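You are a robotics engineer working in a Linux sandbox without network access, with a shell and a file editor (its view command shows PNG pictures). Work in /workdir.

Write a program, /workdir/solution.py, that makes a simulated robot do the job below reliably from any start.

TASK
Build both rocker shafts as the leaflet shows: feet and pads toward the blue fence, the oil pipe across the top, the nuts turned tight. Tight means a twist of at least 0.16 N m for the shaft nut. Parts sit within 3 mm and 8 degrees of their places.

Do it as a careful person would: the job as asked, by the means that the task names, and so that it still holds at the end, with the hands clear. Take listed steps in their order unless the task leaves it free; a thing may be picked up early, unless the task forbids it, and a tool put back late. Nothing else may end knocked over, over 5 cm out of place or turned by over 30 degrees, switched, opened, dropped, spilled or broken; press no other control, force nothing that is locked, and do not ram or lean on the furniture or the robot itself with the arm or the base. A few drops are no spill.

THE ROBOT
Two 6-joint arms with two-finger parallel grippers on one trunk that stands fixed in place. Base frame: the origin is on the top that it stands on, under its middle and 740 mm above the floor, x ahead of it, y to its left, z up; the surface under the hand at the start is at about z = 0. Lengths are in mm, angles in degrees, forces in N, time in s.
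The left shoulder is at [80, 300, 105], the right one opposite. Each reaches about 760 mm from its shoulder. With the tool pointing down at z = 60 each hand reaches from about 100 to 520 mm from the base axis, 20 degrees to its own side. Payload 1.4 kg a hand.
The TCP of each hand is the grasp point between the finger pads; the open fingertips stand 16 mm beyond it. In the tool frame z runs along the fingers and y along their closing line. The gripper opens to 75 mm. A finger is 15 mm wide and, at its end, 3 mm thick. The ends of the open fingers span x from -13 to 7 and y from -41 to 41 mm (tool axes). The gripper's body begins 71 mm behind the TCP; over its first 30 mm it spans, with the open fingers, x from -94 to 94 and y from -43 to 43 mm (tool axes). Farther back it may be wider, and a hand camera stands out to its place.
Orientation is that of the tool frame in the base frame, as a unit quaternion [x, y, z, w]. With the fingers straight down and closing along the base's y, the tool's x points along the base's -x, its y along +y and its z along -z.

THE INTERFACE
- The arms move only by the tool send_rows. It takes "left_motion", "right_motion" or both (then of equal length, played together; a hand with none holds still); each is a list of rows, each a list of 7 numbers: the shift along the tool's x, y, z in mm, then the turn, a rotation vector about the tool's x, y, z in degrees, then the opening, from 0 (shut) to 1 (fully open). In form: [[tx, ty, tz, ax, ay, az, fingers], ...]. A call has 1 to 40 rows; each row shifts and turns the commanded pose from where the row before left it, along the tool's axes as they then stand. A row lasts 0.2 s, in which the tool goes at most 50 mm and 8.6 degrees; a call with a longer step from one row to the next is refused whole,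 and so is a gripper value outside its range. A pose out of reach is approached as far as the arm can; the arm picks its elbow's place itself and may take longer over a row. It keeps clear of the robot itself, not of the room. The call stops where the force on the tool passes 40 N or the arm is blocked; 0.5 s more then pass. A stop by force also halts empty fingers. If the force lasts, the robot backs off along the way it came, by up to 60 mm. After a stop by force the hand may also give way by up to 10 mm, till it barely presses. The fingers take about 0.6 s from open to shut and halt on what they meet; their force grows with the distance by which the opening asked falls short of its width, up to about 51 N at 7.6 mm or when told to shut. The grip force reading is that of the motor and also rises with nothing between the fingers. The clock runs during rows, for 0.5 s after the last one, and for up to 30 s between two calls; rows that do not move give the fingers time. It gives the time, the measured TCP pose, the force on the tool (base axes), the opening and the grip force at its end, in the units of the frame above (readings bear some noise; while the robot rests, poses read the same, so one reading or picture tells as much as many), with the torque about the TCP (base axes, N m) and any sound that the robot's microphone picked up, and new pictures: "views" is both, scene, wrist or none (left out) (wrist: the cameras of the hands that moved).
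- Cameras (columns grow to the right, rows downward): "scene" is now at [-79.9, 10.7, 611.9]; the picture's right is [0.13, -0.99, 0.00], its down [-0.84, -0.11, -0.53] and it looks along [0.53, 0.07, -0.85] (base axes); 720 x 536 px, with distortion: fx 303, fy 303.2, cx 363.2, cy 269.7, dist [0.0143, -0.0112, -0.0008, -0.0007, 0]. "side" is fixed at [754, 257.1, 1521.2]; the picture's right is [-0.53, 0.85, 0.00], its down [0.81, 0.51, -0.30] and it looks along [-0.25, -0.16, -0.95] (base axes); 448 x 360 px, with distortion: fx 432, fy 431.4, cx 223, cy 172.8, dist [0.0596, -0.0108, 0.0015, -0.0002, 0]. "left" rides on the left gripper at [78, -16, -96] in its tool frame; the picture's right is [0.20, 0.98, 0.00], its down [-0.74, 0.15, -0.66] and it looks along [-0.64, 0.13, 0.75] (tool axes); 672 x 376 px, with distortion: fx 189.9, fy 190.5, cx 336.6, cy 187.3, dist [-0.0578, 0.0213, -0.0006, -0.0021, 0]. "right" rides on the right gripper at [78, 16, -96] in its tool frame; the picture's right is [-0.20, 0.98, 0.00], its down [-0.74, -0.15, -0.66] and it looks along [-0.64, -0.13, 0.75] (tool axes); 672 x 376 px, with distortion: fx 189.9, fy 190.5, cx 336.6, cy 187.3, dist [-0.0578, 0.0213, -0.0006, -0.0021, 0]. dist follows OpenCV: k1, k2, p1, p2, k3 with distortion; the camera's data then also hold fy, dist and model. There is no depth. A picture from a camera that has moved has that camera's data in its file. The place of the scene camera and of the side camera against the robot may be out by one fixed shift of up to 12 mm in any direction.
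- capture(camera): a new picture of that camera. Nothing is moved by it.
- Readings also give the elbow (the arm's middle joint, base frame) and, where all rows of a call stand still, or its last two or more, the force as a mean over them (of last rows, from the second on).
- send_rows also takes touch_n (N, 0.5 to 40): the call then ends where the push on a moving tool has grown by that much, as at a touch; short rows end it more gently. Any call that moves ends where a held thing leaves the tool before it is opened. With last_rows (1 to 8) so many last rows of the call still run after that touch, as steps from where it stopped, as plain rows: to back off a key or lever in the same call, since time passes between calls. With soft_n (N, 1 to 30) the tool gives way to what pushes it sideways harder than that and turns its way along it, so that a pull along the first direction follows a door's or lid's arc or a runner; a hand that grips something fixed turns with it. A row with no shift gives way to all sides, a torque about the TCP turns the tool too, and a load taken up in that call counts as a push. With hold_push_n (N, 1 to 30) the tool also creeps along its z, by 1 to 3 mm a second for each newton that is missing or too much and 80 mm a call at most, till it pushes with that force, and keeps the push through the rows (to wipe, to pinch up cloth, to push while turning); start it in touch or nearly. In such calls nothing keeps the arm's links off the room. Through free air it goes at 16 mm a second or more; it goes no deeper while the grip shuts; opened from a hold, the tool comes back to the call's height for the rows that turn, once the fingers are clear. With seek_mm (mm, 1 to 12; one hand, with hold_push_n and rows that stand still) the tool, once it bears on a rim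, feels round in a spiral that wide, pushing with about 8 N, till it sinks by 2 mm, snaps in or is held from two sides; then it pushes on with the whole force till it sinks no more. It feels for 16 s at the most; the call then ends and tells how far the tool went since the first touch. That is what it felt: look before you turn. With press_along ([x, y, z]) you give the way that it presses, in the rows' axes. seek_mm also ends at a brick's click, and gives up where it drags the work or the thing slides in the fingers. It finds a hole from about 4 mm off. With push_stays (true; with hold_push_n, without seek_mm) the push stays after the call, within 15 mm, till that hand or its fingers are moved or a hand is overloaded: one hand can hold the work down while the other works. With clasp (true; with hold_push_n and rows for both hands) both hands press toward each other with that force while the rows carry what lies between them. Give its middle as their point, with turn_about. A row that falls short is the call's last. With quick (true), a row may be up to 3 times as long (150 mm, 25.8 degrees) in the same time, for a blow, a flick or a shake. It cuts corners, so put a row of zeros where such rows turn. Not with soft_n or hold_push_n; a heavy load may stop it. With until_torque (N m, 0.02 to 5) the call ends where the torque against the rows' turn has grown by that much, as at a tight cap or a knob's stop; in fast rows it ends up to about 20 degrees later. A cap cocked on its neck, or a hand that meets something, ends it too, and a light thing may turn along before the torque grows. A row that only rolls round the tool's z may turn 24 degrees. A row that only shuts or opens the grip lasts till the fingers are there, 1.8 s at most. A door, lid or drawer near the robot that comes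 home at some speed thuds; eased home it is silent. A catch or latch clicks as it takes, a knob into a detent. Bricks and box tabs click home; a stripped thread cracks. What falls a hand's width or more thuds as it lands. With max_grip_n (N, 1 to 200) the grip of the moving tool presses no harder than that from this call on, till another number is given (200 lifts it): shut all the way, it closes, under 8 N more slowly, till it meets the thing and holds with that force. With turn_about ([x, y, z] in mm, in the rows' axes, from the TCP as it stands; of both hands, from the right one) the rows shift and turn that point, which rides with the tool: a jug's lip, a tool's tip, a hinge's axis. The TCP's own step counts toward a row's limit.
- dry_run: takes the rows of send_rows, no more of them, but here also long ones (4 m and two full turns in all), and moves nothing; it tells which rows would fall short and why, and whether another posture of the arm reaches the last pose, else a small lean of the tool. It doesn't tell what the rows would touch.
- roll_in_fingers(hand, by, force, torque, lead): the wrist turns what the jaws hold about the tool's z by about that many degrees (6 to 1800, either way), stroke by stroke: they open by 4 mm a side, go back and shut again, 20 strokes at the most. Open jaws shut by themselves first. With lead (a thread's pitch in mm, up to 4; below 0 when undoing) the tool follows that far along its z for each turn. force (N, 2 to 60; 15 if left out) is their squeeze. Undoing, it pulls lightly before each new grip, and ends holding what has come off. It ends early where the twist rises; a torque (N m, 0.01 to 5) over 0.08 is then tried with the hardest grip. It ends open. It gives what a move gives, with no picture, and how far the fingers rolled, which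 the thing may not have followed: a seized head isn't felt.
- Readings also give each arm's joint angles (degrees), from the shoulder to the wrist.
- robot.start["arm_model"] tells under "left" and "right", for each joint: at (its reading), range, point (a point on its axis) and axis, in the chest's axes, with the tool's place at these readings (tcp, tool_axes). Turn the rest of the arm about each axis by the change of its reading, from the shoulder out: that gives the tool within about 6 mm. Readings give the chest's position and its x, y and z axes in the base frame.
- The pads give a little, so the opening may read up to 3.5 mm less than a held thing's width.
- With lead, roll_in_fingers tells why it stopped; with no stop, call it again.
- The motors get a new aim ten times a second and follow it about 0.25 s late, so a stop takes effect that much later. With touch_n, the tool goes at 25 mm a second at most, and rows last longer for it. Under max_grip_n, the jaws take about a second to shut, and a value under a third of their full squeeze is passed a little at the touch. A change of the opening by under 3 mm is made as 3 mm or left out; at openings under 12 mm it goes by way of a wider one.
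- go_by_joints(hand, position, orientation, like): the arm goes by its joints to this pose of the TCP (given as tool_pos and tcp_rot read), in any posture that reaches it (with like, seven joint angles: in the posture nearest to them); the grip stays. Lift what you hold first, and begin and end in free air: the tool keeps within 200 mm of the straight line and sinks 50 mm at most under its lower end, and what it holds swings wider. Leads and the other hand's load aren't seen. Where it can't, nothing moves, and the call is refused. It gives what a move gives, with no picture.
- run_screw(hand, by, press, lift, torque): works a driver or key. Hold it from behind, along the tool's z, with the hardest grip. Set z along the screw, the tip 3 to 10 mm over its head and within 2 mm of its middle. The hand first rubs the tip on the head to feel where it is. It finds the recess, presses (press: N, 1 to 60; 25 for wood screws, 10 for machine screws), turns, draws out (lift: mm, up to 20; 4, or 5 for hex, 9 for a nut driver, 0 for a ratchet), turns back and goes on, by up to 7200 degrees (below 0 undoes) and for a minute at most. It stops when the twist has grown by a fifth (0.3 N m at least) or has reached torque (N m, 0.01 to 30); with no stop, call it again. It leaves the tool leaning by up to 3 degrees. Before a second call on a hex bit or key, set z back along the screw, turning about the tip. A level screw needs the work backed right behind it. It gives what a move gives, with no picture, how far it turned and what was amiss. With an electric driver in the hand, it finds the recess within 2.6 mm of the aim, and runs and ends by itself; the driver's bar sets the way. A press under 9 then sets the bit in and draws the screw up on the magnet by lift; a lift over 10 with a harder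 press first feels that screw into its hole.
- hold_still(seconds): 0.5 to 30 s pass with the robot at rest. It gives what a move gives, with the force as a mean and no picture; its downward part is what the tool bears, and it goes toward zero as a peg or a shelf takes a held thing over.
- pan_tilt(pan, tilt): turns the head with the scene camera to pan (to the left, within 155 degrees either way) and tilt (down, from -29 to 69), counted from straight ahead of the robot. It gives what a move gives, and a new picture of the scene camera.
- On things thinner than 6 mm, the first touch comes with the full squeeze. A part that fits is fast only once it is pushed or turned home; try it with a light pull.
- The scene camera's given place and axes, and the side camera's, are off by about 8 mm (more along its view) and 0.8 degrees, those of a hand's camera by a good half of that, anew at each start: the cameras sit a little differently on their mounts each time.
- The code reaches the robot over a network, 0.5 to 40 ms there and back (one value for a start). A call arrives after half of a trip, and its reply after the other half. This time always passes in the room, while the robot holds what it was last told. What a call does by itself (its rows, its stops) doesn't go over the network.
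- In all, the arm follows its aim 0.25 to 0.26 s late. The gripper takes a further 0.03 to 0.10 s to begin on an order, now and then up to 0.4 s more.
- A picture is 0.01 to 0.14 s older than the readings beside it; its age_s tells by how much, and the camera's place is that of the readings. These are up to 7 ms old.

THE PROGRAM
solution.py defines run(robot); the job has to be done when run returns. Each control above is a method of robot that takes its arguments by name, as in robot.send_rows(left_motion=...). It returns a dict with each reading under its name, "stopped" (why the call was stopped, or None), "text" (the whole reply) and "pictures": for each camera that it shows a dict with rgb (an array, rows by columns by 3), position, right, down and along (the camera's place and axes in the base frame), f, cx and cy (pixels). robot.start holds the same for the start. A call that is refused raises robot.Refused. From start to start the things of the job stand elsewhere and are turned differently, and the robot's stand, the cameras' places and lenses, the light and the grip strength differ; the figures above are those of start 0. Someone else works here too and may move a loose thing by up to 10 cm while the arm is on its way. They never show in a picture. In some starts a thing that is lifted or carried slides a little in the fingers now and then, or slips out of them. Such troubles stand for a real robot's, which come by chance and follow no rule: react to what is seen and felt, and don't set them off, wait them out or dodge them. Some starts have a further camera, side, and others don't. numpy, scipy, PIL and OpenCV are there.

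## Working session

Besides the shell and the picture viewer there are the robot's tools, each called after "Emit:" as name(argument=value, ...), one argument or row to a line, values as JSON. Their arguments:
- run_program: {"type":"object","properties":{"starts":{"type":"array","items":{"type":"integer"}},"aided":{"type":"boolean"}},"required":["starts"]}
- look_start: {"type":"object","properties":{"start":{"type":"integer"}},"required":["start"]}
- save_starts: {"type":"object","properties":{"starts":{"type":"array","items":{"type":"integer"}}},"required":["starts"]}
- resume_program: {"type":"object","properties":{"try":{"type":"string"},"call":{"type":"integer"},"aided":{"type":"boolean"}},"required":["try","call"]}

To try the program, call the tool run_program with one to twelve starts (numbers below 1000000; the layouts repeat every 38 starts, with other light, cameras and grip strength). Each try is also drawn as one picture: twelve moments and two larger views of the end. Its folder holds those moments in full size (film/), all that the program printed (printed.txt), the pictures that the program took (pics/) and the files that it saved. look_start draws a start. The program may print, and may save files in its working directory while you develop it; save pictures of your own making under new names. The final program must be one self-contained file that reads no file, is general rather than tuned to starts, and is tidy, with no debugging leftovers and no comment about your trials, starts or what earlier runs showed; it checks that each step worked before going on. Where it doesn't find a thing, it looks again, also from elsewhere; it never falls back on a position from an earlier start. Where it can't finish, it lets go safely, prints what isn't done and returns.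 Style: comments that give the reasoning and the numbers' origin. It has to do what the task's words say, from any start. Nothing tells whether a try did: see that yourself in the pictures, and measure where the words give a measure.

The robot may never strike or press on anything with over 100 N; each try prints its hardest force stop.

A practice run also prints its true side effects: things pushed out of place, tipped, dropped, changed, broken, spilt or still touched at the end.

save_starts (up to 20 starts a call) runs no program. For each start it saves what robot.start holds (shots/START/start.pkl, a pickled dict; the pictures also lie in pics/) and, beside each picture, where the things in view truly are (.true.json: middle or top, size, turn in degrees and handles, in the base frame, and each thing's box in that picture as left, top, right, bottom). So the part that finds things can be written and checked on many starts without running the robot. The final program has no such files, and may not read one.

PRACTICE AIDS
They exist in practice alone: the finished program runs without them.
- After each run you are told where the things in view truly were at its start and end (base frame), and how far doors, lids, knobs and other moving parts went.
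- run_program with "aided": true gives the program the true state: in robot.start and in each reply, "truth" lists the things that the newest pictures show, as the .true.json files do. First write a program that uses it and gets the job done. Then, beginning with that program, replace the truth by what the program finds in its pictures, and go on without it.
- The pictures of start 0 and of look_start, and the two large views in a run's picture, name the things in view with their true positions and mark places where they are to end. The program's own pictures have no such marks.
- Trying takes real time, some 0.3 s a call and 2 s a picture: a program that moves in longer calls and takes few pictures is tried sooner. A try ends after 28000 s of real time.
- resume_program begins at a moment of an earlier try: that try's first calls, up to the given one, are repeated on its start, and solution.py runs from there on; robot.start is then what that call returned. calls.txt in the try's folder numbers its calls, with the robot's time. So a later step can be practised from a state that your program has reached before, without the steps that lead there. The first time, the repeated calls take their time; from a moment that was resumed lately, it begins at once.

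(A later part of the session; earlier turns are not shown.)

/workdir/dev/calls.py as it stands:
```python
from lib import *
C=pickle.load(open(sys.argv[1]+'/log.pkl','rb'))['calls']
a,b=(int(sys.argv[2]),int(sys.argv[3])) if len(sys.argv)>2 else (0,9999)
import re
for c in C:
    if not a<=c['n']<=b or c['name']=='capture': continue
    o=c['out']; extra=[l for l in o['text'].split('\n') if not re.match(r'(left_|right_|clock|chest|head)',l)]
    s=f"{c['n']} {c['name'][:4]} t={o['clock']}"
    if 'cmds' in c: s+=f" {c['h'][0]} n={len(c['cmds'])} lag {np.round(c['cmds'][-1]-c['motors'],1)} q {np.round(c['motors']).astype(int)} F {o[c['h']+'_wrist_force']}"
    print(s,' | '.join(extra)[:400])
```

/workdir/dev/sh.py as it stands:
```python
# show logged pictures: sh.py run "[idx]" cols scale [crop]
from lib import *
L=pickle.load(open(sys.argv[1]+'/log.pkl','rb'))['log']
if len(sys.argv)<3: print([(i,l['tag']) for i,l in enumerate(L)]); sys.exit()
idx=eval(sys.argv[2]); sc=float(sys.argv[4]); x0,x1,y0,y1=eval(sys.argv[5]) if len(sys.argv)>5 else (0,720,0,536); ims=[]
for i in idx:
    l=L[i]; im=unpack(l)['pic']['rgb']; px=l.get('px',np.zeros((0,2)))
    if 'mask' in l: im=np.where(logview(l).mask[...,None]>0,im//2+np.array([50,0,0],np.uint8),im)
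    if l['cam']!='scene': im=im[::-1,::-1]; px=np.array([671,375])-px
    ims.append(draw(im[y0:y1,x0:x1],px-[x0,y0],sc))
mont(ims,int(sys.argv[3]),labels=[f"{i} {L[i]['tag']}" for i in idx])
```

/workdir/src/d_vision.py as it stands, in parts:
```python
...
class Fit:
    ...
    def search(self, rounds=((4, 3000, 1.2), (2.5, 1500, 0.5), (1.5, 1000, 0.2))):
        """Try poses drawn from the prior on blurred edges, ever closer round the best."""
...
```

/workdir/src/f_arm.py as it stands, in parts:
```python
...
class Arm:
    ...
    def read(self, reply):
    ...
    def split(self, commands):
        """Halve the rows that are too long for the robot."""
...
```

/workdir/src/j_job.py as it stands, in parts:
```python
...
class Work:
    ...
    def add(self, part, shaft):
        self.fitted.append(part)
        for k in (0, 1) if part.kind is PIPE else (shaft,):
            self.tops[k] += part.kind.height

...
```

```bash
cd /workdir/dev; export OMP_NUM_THREADS=1; sed -n '/SNAP.* 4 clock/,/SNAP.* 6 clock/p' ../runs/030_start131/notes.txt | cut -c1-190; python calls.py ../runs/030_start131 266 276 | cut -c1-130; python sh.py ../runs/030_start131 "[69,70,71,72,73,79]" 3 1.5 "(190,490,70,320)"
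```

```text
 226 p63  SNAP 226 4 clock [518.9]
 226 p63  plan inlet rocker [None, None]
 226 p63    shift 16.65 left [573.5 290.2] lean 0.00 tool [-0.4  0.  -0.9] at [-4.2 -0.  18.5] skew [0.  0.  0.3] gap 46.00 to [347.5 339.1   0. ] lean 0.00
 229 p64    see inlet rocker [ 0.3 -0.   0.6  0.  -0.  -0.  -1.   0.   0.1] 0.76 colour 0.00
 232 p65    see inlet rocker [ 0.1 -0.   0.4  0.  -0.1 -0.  -0.1  0.4  0.1] 0.71 colour False
 232 p65    grasp off [-1.  -0.2 -1.8  0.1 -0.1  0.1]
 233 p65    gap 33.20
 237 p65    set down [ 0.5 -1.4  3.  -0.4 -0.2  0. ]
 240 p65  lookout left 1.35 0.00
 242 p66    fixture [-0.2  1.2 -0.7 -0.2 -0.1 -0.1] 0.73 142
 242 p66  lookout left 1.19 226.88
 244 p67    fixture [-0.3 -0.6 -0.1  0.1  0.1 -0. ] 0.83 100
 244 p67  examine inlet rocker [345.1 346.9   0. ] 63.90 at [345.9 338.8   0. ] lean 0.00 yaw -82.40 [7. 0. 0.]
 244 p67    found inl(346,337)1.16 nut(558,405)0.96 ped(170,215)0.89 nut(378,428)0.87
 244 p67    found inl(346,338)1.28 nut(377,429)1.27 nut(561,405)0.87
 244 p67  plan inlet rocker [22, None]
 244 p67    chosen 22.42 left [345.9 338.8] pitch 40 heading 155.00 to [424.9 184.2] -135.10 drop 4.10
 247 p68    see inlet rocker [ 0.6 -0.   0.5 -0.   0.1  0.   0.4  1.  -0.8] 0.67 colour 0.00
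 250 p69    see inlet rocker [ 0.2 -0.1  0.4  0.   0.1 -0.  -0.1 -0.4  0.4] 0.67 colour False
 254 p69    grasp off [-1.2  1.1 -1.1 -0.2  0.1  0.1]
 255 p69    gap 33.00
 257 p70    load [-0.1  0.   0.  -0.  -0.3 -0.5] 0.68 13.39 slid [-0.   0.  -0.  -0.   0.1 -0.2] 0.68 13.32
 259 p71    load [-0.2 -0.  -0.4  0.   0.1 -0.1] 0.65 11.80 slid [-0.1 -0.   0.   0.1  0.1 -0. ] 0.65 11.94
 259 p71    fixture [ 1.4  0.   0.3 -0.   0.2  0.1] 0.64 109
 263 p72    load [-0.3 -0.1  0.1  0.   0.  -0.1] 0.67 10.56 slid [-0.2 -0.1  0.1  0.   0.   0. ] 0.66 10.21
 263 p72    fixture [ 0.3  0.5  0.1 -0.1 -0.   0.1] 0.79 96
 268 p72    entry [  2.1   0.4 124.6  -0.3  -0.3  -0.3] [ 4.9 -1.5  0.1]
 269 p72    down 97.35 [-0.4 -0.7 93.  -0.5 -0.3  0.1] [-0.3 -1.4  1.1]
 270 p72    down 70.10 [-0.8 -0.7 79.2  0.5  0.4  1.1] [-4.   1.1 10.3]
 273 p72  lookout left 1.08 264.77
 276 p73    fixture [-0.6 -1.8  0.2 -0.2  0.5  0.2] 0.59 156
 276 p73    seated inlet rocker 66.00 [ -0.7  -0.1  -0.  -10.5] 0.73 73 colour 0.00
 276 p73  SNAP 276 5 clock [615.5]
 276 p73  plan exhaust rocker [22, 16]
 276 p73    chosen 22.00 left [538.6 570. ] pitch 40 heading 155.00 to [332.8  92.4] -135.10 drop 4.10
 279 p74    see exhaust rocker [ 0.6 -0.   0.6  0.   0.1 -0.   0.5 -1.4 -0.1] 0.83 colour 0.00
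 284 p75    see exhaust rocker [ 0.4 -0.4  0.3  0.   0.  -0.  -0.7  1.4  0.8] 0.75 colour False
 285 p75    grasp off [-0.5  0.1 -1.3  0.2 -0.1 -0.1]
 286 p75    gap 33.00
 288 p76    load [-0.1 -0.   0.1 -0.  -0.2  0.4] 0.74 16.49 slid [ 0.  -0.  -0.  -0.   0.1 -0.1] 0.74 16.48
 290 p77    load [-0.1  0.   0.3 -0.  -0.4 -0.1] 0.72 15.80 slid [-0.1  0.1 -0.1 -0.   0.2  0.2] 0.72 15.63
 290 p77    fixture [ 0.8  1.2  0.5 -0.2  0.3 -0. ] 0.70 191
 296 p78    load [-0.  -0.1 -0.1 -0.   0.3 -0.3] 0.63 8.05 slid [-0.  -0.1  0.1 -0.  -0.2 -0.1] 0.60 7.02
 296 p78    fixture [-0.9  1.3  1.  -0.1  0.1 -0.1] 0.74 173
 301 p78    entry [  0.3   0.2 126.1   0.1   0.5  -0.3] [ 4.5 -3.8  2.7]
 302 p78    down 98.09 [-1.   0.1 97.   0.4  0.3  0.4] [ 0.8 -1.1  1.2]
 303 p78    down 70.10 [-1.5  0.1 78.2  0.5  0.3  0.5] [-4.2 -1.   9.6]
 306 p78  lookout left 0.98 332.51
 309 p79    fixture [-0.3  0.   0.8 -0.1  0.1 -0. ] 0.67 139
 309 p79    seated exhaust rocker 66.00 [-0.4 -0.5 -0.5 -7.9] 0.70 70 colour 0.00
 309 p79  SNAP 309 6 clock [670.8]
266 send t=593.8 l n=3 lag [ 0.3 -0.9  0.2 -0.5 -1.1 -0.2] q [-28   0  98  53 -28 -42] F [-0.6, -0.4, -2.0] left joints allow a tu
267 send t=595.0 l n=3 lag [ 0.2 -0.8  0.2 -1.6 -1.2 -0.1] q [-28   0  98  53 -28 -42] F [-0.2, -0.5, -2.3] left joints allow a tu
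268 send t=601.3 l n=29 lag [-0.5 -1.5  0.9 -1.   0.3 -0.6] q [-27   1 103  47 -26 -42] F [4.9, -1.5, 0.1] left joints allow a tur
269 send t=603.5 l n=8 lag [ 0.2  0.3  0.6 -0.7 -1.  -0.6] q [-26   2 110  40 -26 -42] F [-0.3, -1.4, 1.1] left joints allow a tur
270 send t=605.4 l n=7 lag [-0.2  1.5  1.9 -2.5 -0.1  0.6] q [-27   1 113  36 -27 -43] F [-4.0, 1.1, 10.3] left joints allow a tur
271 go_b t=606.2 
272 send t=607.1 l n=2 lag [-0.2  0.3  0.1 -1.2  0.3  1.1] q [-27   1 113  37 -27 -44] F [-0.7, 0.8, 1.4] left joints allow a turn
273 send t=610.0 l n=12 lag [ 0.3  0.8 -1.   0.6  0.7  0.8] q [-26   2  86  61 -26 -42] F [-4.5, 1.8, -4.3] left joints allow a tu
274 send t=614.4 l n=18 lag [ 0.5  1.  -0.8  0.5  0.7 -0.3] q [  -1   19   84   77   -2 -106] F [-5.4, -0.5, -1.9] left joints all
275 send t=615.5 l n=2 lag [ 0.3  1.  -0.8  0.5  0.4 -0.3] q [  -1   19   84   77   -1 -106] F [-4.2, -0.7, -1.6] left joints allo
```

View /workdir/v/m.png

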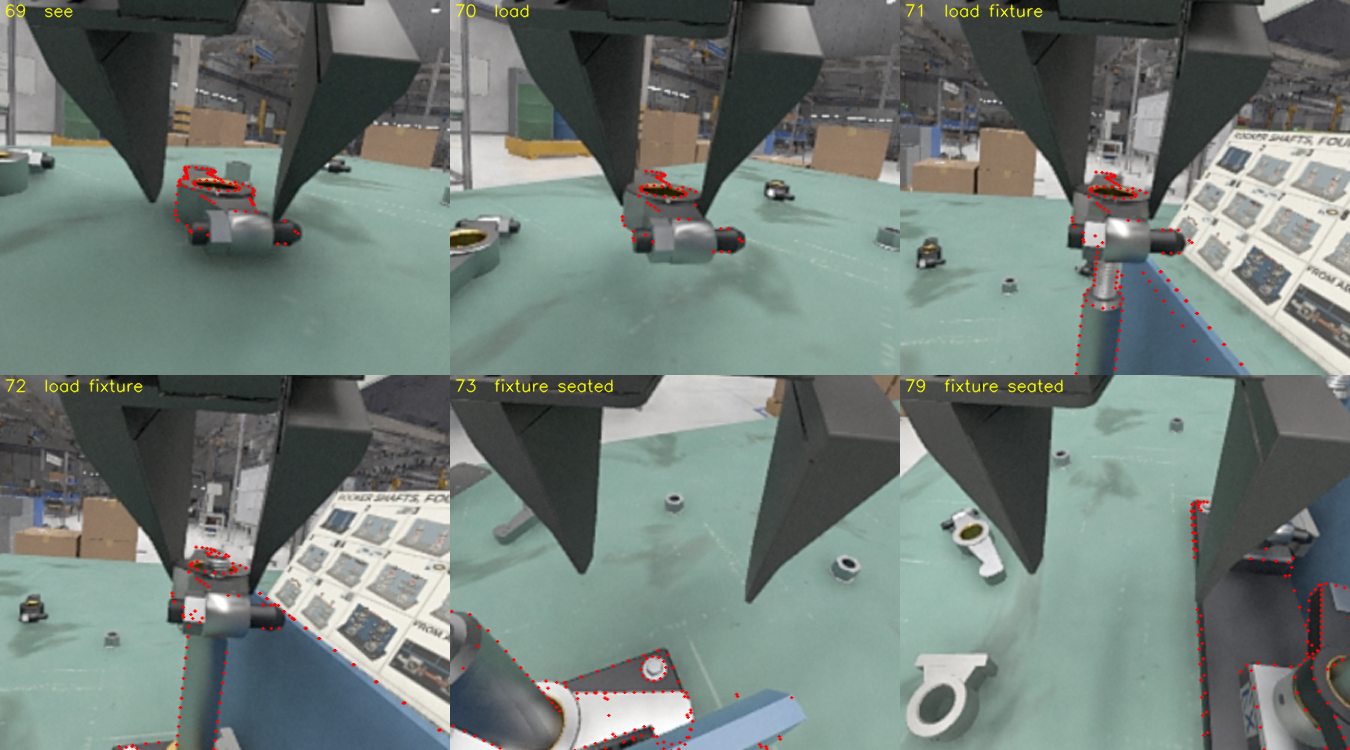

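```bash
cd /workdir/dev; export OMP_NUM_THREADS=1; for d in ../runs/0{1,2}?_start*; do [ -f $d/notes.txt ] && python - $d <<'E'
import sys,re
L=open(sys.argv[1]+'/notes.txt').read().split('\n'); ch=None; dn=None; seen=set()
for l in L:
    if 'chosen' in l: ch=l; dn=[]
    if 'down' in l and dn is not None: dn.append(l)
    m=re.search(r'seated (inlet|exhaust) rocker (66|106)\.00 (\[.*?\]) ([\d.]+)',l)
    if m and ch and m.group(1,2) not in seen and m.group(2)=='66' and '026' not in sys.argv[1]:
        seen.add(m.group(1,2)); print(sys.argv[1][-12:],m.group(1)[:2],m.group(3),m.group(4),'|',re.sub(r'.*chosen [\d.]+ (\w+).*(pitch \d+ heading [-\d.]+).*(drop.*)',r'\1 \2 \3',ch))
E
done; grep -v "found\|fixture\|lookout" ../runs/026_start84/notes.txt | sed -n '/SNAP.* 5 clock/,$p' | cut -c1-200 | head -70
```

```text
s/022_start0 in [-0.2 -0.4  0.6  4.7] 0.68 | left pitch 35 heading 25.00 drop 24.10
s/022_start0 ex [-0.1  0.1 -0.2  0.4] 0.70 | left pitch 30 heading 12.50 drop 48.10
s/022_start1 in [-1.1 -0.5 -0.1 -1.1] 0.65 | left pitch 35 heading 25.00 drop 24.10
s/022_start1 ex [-0.4 -0.1  1.  -6.1] 0.67 | right pitch 40 heading 155.00 drop 8.10
s/022_start2 in [-0.4 -0.2  0.7  0.5] 0.75 | left pitch 35 heading 25.00 drop 24.10
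s/022_start2 ex [-0.5  0.1  0.7 12.2] 0.72 | left pitch 35 heading 25.00 drop 24.10
/024_start20 in [ 0.5 -0.1  0.4 -7.6] 0.62 | right pitch 40 heading 155.00 drop 4.10
/024_start20 ex [-0.3 -0.1  0.3  6.3] 0.75 | left pitch 40 heading 25.00 drop 4.10
/024_start22 in [-0.  -0.2  1.1  1.8] 0.79 | left pitch 40 heading 25.00 drop 4.10
/024_start22 ex [-0.2  0.1  1.3  5.8] 0.74 | left pitch 40 heading 25.00 drop 4.10
/024_start27 in [-0.2 -0.3 -0.3  6.7] 0.80 | left pitch 35 heading 25.00 drop 24.10
/024_start27 ex [ 0.1 -0.1  0.2  7.3] 0.74 | left pitch 40 heading 25.00 drop 4.10
s/024_start9 in [-0.2 -0.6  0.3  3.6] 0.73 | left pitch 40 heading 25.00 drop 4.10
s/024_start9 ex [-0.1  0.   0.3  6.6] 0.55 | left pitch 40 heading 25.00 drop 4.10
/028_start76 in [ 0.1 -0.6  0.1  0.7] 0.70 | left pitch 40 heading 25.00 drop 4.10
 317 p93  SNAP 317 5 clock [738.4]
 317 p93  survey []
 317 p93  plan exhaust rocker [None, 23]
 317 p93    chosen 22.51 left [426.3 528.3] pitch 40 heading 25.00 to [363.5  73.8] -89.54 drop 4.10
 320 p94    see exhaust rocker [-0.2 -0.  -0.2  0.   0.  -0.   0.5 -2.1  0.1] 0.83 colour 0.00
 324 p95    see exhaust rocker [-0.1 -0.  -0.  -0.   0.1 -0.   0.  -0.1 -1.6] 0.75 colour False
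 324 p95    grasp off [-0.5 -0.3 -0.  -1.   0.4 -1.5]
 325 p95    gap 33.30
 327 p96    load [-0.9 -0.1  0.5 -0.2  0.4 -0.7] 0.72 18.08 slid [ 0. -0. -0.  0. -0. -0.] 0.72 18.03
 329 p97    load [-0.2  0.  -0.3 -0.1  0.5  0.2] 0.75 20.80 slid [-0.2  0.   0.1 -0.2  0.1  0.1] 0.76 20.90
 335 p98    load [-0.1 -0.  -0.3 -0.1  0.3 -0.2] 0.72 17.61 slid [-0.  -0.   0.1 -0.1 -0.1 -0.1] 0.72 17.41
 340 p98    entry [ -4.1   0.3 122.9  -0.6   0.6   0.5] [ 4.4 -2.9  1.3]
 341 p98    down 96.49 [-1.7 -1.7 92.7 -0.6  0.8 -0. ] [0.5 1.1 1.1]
 342 p98    down 70.10 [-1.2 -1.3 75.4  0.1  0.5 -0.6] [-2.4  1.3  8.1]
 348 p99    seated exhaust rocker 66.00 [-0.1 -0.1  0.1  6.6] 0.73 67 colour 0.00
 348 p99  SNAP 348 6 clock [792.0]
 348 p99  survey []
 348 p99  plan sleeve [26, 18]
 348 p99    chosen 26.00 left [278.   -6.4] pitch 25 heading -0.00 to [362.5 203.8] -14.54 drop 0.00
 351 p100   see sleeve [-0.1  0.  -0.2  0.   0.  -0.   1.  -0.1  0. ] 0.83 colour 0.00
 354 p101   see sleeve [-0.   0.1  0.1  0.   0.  -0.  -0.2 -0.4 -0. ] 0.81 colour False
 354 p101   grasp off [-0.7  0.8  0.3  0.3 -0.  -0.2]
 355 p101   gap 26.50
 357 p102   load [-0.5 -0.   0.9  0.1  1.2 -0. ] 0.82 14.49 slid [-0.3 -0.   0.2  0.  -0.  -0. ] 0.82 14.49
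 359 p103   load [-0.1 -0.1 -0.  -0.   0.6  0. ] 0.84 14.86 slid [ 0.   0.  -0.  -0.   0.2  0. ] 0.83 14.97
 363 p104   load [-0.2  0.   0.  -0.   0.4  0. ] 0.79 12.99 slid [-0.1 -0.   0.1 -0.   0.2  0. ] 0.79 13.00
 365 p104   entry [  0.8  -0.2 127.1  -0.3  -0.4  -0. ] [ 4.7 -2.4  2.8]
 366 p104   down 104.53 [  0.7  -0.1 104.3  -0.1  -0.   -0.1] [1.4 0.8 2.1]
 367 p104   down 82.00 [ 0.8  0.1 84.9 -0.1 -0.2 -0.1] [ 0.6 -0.4  2.7]
 372 p105   seated sleeve 82.00 [ 0.1 -0.3 -0.3 -0. ] 0.55 29 colour 0.00
 372 p105 SNAP 372 7 clock [832.3]
 372 p105 survey []
 372 p105 plan sleeve [22]
 372 p105   chosen 22.00 right [605.3 -40.5] pitch 35 heading -0.00 to [363.5  73.8] 30.46 drop 0.00
 377 p106   see sleeve [-1.8  0.  -2.   0.1 -0.2 -0.1  5.6 -5.2  0. ] 0.77 colour 0.00
 383 p107   see sleeve [ 0.1 -1.1 -0.7  0.1 -0.1 -0.   0.3  1.6  0. ] 0.77 colour False
 386 p107   grasp off [ 1.2  0.5  0.7 -0.6  0.4  0.3]
 387 p107   gap 26.50
 389 p108   load [-0.9  0.1  0.9  0.   3.3 -0. ] 0.83 12.29 slid [ 0.  -0.  -0.1 -0.   0.2  0. ] 0.82 12.15
 391 p109   load [-0.3  0.1 -2.   0.1  0.9 -0. ] 0.78 10.79 slid [-0.   0.  -0.1  0.1  0.3 -0.1] 0.78 10.74
 395 p110   load [-0.1  0.1  0.   0.1  0.9 -0. ] 0.77 9.38 slid [-0.1  0.   0.   0.1  0.2 -0. ] 0.77 9.34
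 397 p110   entry [ -1.    2.1 139.9   0.3  -1.4   0.7] [2.7 2.  3. ]
 399 p111   load [-0.2  0.1  0.   0.1  0.5 -0. ] 0.76 9.15 slid [-0.  -0.   0.   0.1 -2.  -0.5] 0.74 9.39
 403 p111   entry [ -1.5   3.4 138.6   0.4  -1.4   0.6] [3.5 3.6 4. ]
 405 p112   load [ 0.   0.  -0.   0.1  0.5 -0. ] 0.76 8.81 slid [ 0.2 -0.   0.   0.1 -1.7 -0.4] 0.73 8.79
 406 p112   entry [ -0.6   1.3 139.2   0.1  -1.5   0.1] [3.2 3.3 3.9]
 408 p113   load [-0.1  0.  -0.   0.1  0.2 -0. ] 0.77 9.04 slid [-0.  -0.   0.1  0.1 -1.8 -0.5] 0.76 9.55
 412 p113   entry [ -1.5   3.4 139.2   0.4  -1.4   0.7] [3.  4.1 4.6]
 414 p114   load [-0.   0.   0.   0.1  0.1 -0. ] 0.77 9.15 slid [ 0.2 -0.   0.   0.1 -1.8 -0.4] 0.75 9.49
 419 p114   entry [ -1.2   2.5 138.4   0.4  -1.6   0.4] [2.7 2.9 1.9]
 421 p115   load [-0.  -0.   0.   0.1  0.2 -0. ] 0.77 8.64 slid [ 0.1 -0.   0.   0.1 -1.9 -0.5] 0.74 8.91
 425 p115   entry [ -1.3   3.5 137.3   0.2  -0.6   0.6] [3.  5.  4.7]
 426 p115 TROUBLE the sleeve doesn't go on
 434 p115   set down [ 3.3  1.3  2.1  0.  -0.9  0.1]
 454 p121   seated sleeve 82.00 [ 0.7 -0.3  0.2 -0. ] 0.16 29 colour 0.00
 456 p122   seated sleeve 82.00 [-0.9  0.4 -0.6 -0. ] 0.35 28 colour 0.00
 456 p122 survey [('sle', 1, 0, 1)]
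 458 p123 survey []
 458 p123 survey []
 458 p123 plan sleeve [20]
 458 p123   chosen 19.67 right [612.5 -40. ] pitch 40 heading -0.00 to [363.5  73.8] 60.46 drop 0.00
 463 p124   see sleeve [-0.3  0.1 -0.5  0.  -0.1 -0.   5.3 -3.9  0. ] 0.80 colour 0.00
 466 p125   see sleeve [ 1.1 -0.8  1.   0.   0.   0.   0.1  1.9  0. ] 0.78 colour False
 469 p125   grasp off [ 0.7  0.3 -0.2  0.   0.2 -0.1]
 470 p125   gap 26.90
 472 p126   load [-1.9 -0.1 -0.2  0.   2.4 -0. ] 0.84 11.15 slid [ 0.2  0.  -0.1 -0.  -0.2  0. ] 0.84 11.39
 474 p127   load [-0.2 -0.  -0.2 -0.   0.4  0. ] 0.81 10.78 slid [ 0.1  0.  -0.1 -0.1 -0.   0. ] 0.82 10.88
 480 p128   load [-0.3  0.   0.5  0.1  1.5 -0. ] 0.77 7.06 slid [ 0.4  0.1 -0.6 -0.1 -4.   0.1] 0.75 9.20
 481 p128   entry [  0.6  -0.3 135.8  -0.2  -1.2  -0. ] [4.9 3.5 4.3]
 482 p128   down 108.89 [  1.   -0.5 104.5  -0.1   0.2   0.1] [1.1 1.3 2. ]
```

```bash
cd /workdir/dev; export OMP_NUM_THREADS=1; python - <<'E'
import glob,re,collections,numpy as np
R=collections.defaultdict(list)
for f in sorted(glob.glob('../runs/0[23][02468]_start*/notes.txt')):
    if f[8:11]<'022': continue
    kind=None
    for l in open(f):
        m=re.search(r' plan ([a-z ]+) \[',l)
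        if m: kind=m.group(1); n=0
        m=re.search(r'entry \[(.*?)\]',l)
        if m: R[kind].append((float(m.group(1).split()[2]),n,f[8:-10])); n+=1
for k,v in R.items():
    z=np.array([x[0] for x in v]); rim=176.1 if k in('nut','pipe') else 146
    print(k,len(v),np.sort(z-rim).round().astype(int)); print('   ',[(round(a-rim,1),n,f) for a,n,f in v if a>rim-(5 if k=='nut' else 11)])
E
```

```text
Traceback (most recent call last):
  File "<stdin>", line 10, in <module>
NameError: name 'n' is not defined. Did you mean: 'np'?
```

```bash
cd /workdir/dev; export OMP_NUM_THREADS=1; cat > entries.py <<'E'
import glob,re,collections,sys,numpy as np
R=collections.defaultdict(list)
for f in sorted(glob.glob('../runs/0*_start*/notes.txt')):
    if f[8:11]<sys.argv[1]: continue
    kind=None; n=0
    for l in open(f):
        m=re.search(r' plan ([a-z ]+) \[',l)
        if m: kind=m.group(1); n=0
        m=re.search(r'entry \[(.*?)\]',l)
        if m and kind: R[kind].append((float(m.group(1).split()[2]),n,f[8:-10].replace('_start','/'))); n+=1
for k,v in R.items():
    z=np.array([x[0] for x in v]); rim=176.1 if k in('nut','pipe') else 146
    print(k,len(v),sorted(collections.Counter((z-rim).round().astype(int).tolist()).items())); print('   ',[(round(a-rim,1),n,f) for a,n,f in v if a>rim-(5 if k=='nut' else 11)])
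E
python entries.py 022
```

```text
washer 51 [(-20, 2), (-19, 11), (-18, 13), (-17, 11), (-16, 10), (-15, 2), (-10, 1), (-9, 1)]
    [(-10.0, 0, '026/76'), (-9.1, 0, '026/94')]
pedestal 55 [(-28, 1), (-25, 1), (-24, 1), (-23, 1), (-22, 2), (-21, 7), (-20, 20), (-19, 12), (-18, 2), (-16, 1), (-14, 1), (-13, 3), (-7, 3)]
    [(-7.0, 0, '030/115'), (-6.7, 1, '030/115'), (-6.8, 0, '030/122')]
inlet rocker 27 [(-24, 2), (-23, 6), (-22, 11), (-21, 5), (-20, 2), (-10, 1)]
    [(-10.3, 0, '030/133')]
exhaust rocker 24 [(-25, 1), (-24, 4), (-23, 2), (-22, 8), (-21, 6), (-20, 1), (-12, 1), (-10, 1)]
    [(-10.3, 0, '026/81')]
sleeve 41 [(-19, 2), (-18, 2), (-17, 3), (-16, 4), (-14, 4), (-13, 3), (-11, 2), (-10, 3), (-9, 5), (-8, 4), (-7, 5), (-6, 4)]
    [(-8.8, 0, '026/77'), (-9.3, 1, '026/77'), (-10.8, 0, '026/80'), (-6.2, 0, '026/81'), (-6.4, 1, '026/81'), (-6.2, 2, '026/81'), (-7.0, 3, '026/81'), (-7.1, 4, '026/81'), (-9.3, 5, '026/81'), (-6.1, 0, '026/84'), (-7.4, 1, '026/84'), (-6.8, 2, '026/84'), (-6.8, 3, '026/84'), (-7.6, 4, '026/84'), (-8.7, 5, '026/84'), (-10.2, 0, '026/84'), (-10.7, 0, '030/115'), (-10.2, 0, '030/115'), (-7.9, 0, '030/119'), (-8.0, 1, '030/119'), (-8.5, 2, '030/119'), (-9.1, 3, '030/119'), (-10.4, 0, '030/131')]
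pipe 11 [(-21, 3), (-20, 4), (-19, 2), (-18, 2)]
    []
nut 20 [(-8, 1), (-7, 3), (-6, 7), (-5, 7), (-4, 2)]
    [(-4.5, 0, '026/94'), (-4.9, 0, '026/94'), (-4.4, 0, '026/99'), (-4.9, 0, '030/131'), (-4.7, 0, '030/143')]
```

```bash
cd /workdir/dev; export OMP_NUM_THREADS=1; cat > loads.py <<'E'
import glob,re,collections,sys,numpy as np
np.set_printoptions(suppress=True,precision=1,linewidth=200)
R=collections.defaultdict(list)
for f in sorted(glob.glob('../runs/0*_start*/notes.txt')):
    if f[8:11]<sys.argv[1]: continue
    kind=None; acc=None
    for l in open(f):
        m=re.search(r' plan ([a-z ]+) \[',l)
        if m: kind=m.group(1); acc=None
        m=re.search(r'chosen .* pitch ([\d.]+)',l)
        if m: pitch=float(m.group(1)); acc=np.zeros(6)
        m=re.search(r'load \[(.*?)\]',l)
        if m and acc is not None: acc+=np.array(m.group(1).split(),float)
        m=re.search(r'entry \[(.*?)\]',l)
        if m and acc is not None: R[kind,round(pitch/5)*5].append(np.r_[acc,float(m.group(1).split()[2])-146]); acc=None
for k in sorted(R):
    v=np.array(R[k]); print(k,len(v),'mean',v.mean(0),'sd',v.std(0))
    if k[0]=='sleeve': print(v[:,[0,2,4,6]].T)
E
python loads.py 022; python sh.py ../runs/026_start84 "[102,104,107,108,110,113]" 3 4 "(280,390,150,260)"
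```

```text
Traceback (most recent call last):
  File "/workdir/dev/loads.py", line 16, in <module>
    for k in sorted(R):
             ~~~~~~^^^
TypeError: '<' not supported between instances of 'str' and 'NoneType'
```

View /workdir/v/m.png

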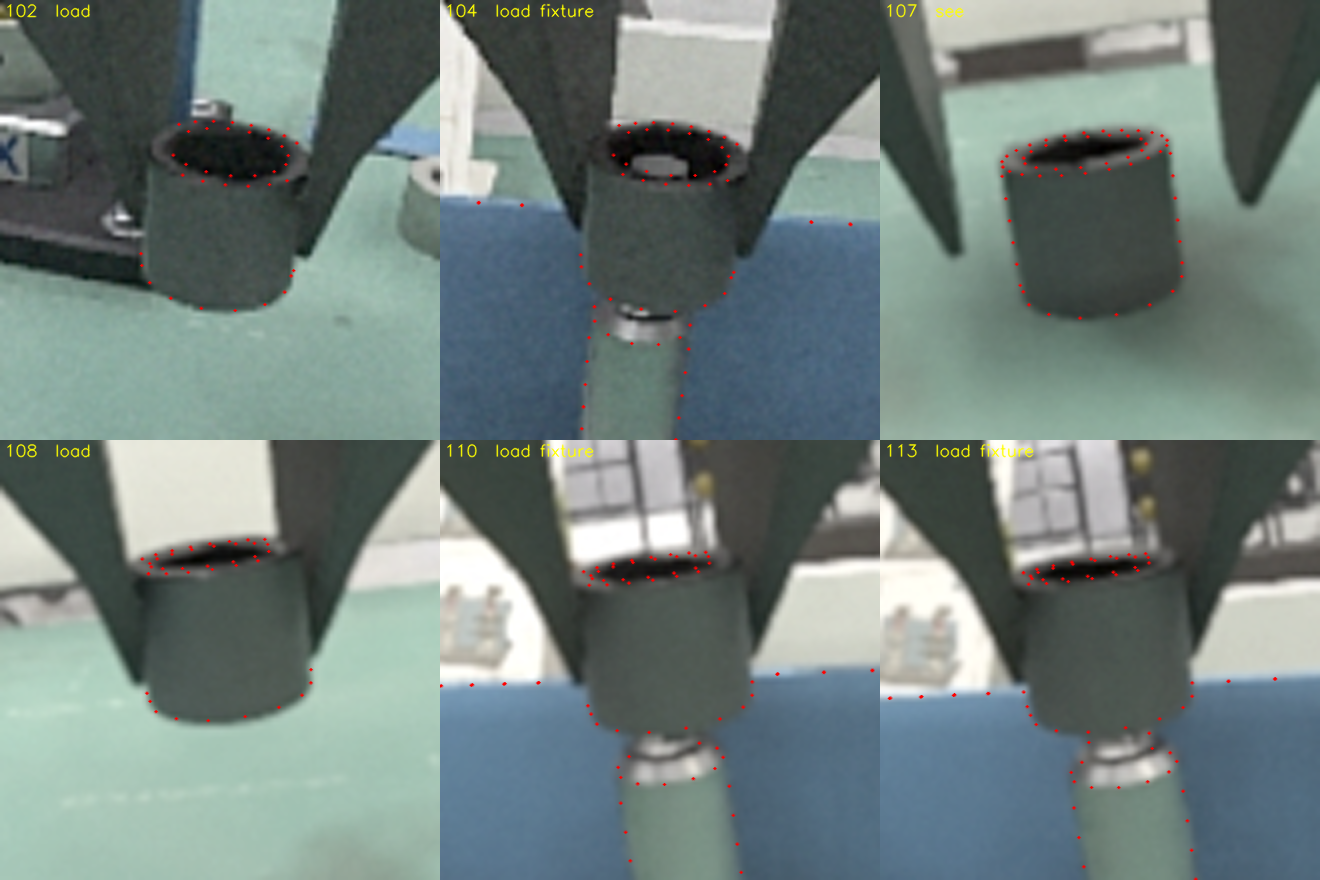

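```bash
cd /workdir; ls; wc -l src/*; ls dev; ls runs | tail -5
```

```text
dev
pics
runs
shots
solution.py
src
start0
v
   253 src/a_geometry.py
   146 src/b_shapes.py
   187 src/c_parts.py
   262 src/d_vision.py
   216 src/e_room.py
   212 src/f_arm.py
   226 src/g_plan.py
   312 src/h_find.py
   282 src/i_moves.py
   524 src/j_job.py
  2620 total
all.sh
allt.pkl
arms.pkl
ba.py
base.py
cal1.py
cal2.py
cal3.py
cal4.py
cal5.py
cal6.py
cal7.py
cal8.py
cal9.py
calls.py
cam.py
ctx.sh
det.pkl
e1.py
e10.py
e11.py
e12.py
e13.py
e14.py
e15.py
e16.py
e17.py
e18.py
e19.py
e2.py
e20.py
e3.py
e4.py
e5.py
e6.py
e7.py
e8.py
e9.py
ed.py
edge.py
entries.py
fing.pkl
fing1.py
fix1.py
fix2.py
fix3.py
fixtures.pkl
h.py
keep.py
keep10.py
keep2.py
keep3.py
keep4.py
keep5.py
keep6.py
keep7.py
keep8.py
keep9.py
kin.py
lag.py
layouts.py
lib.py
loads.py
mk.sh
mk2.sh
mon.sh
mont.py
notes.txt
parts1.py
sh.py
short.py
sim.py
slips.py
sv.py
sw.py
t1.py
t10.py
t11.py
t12.py
t13.py
t14.py
t15.py
t16.py
t17.py
t18.py
t19.py
t2.py
t20.py
t21.py
t22.py
t23.py
t24.py
t25.py
t26.py
t27.py
t28.py
t3.py
t30.py
t4.py
t5.py
t6.py
t7.py
t8.py
t9.py
t_fix.py
t_kin.py
030_start125
030_start128
030_start131
030_start133
030_start143
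```

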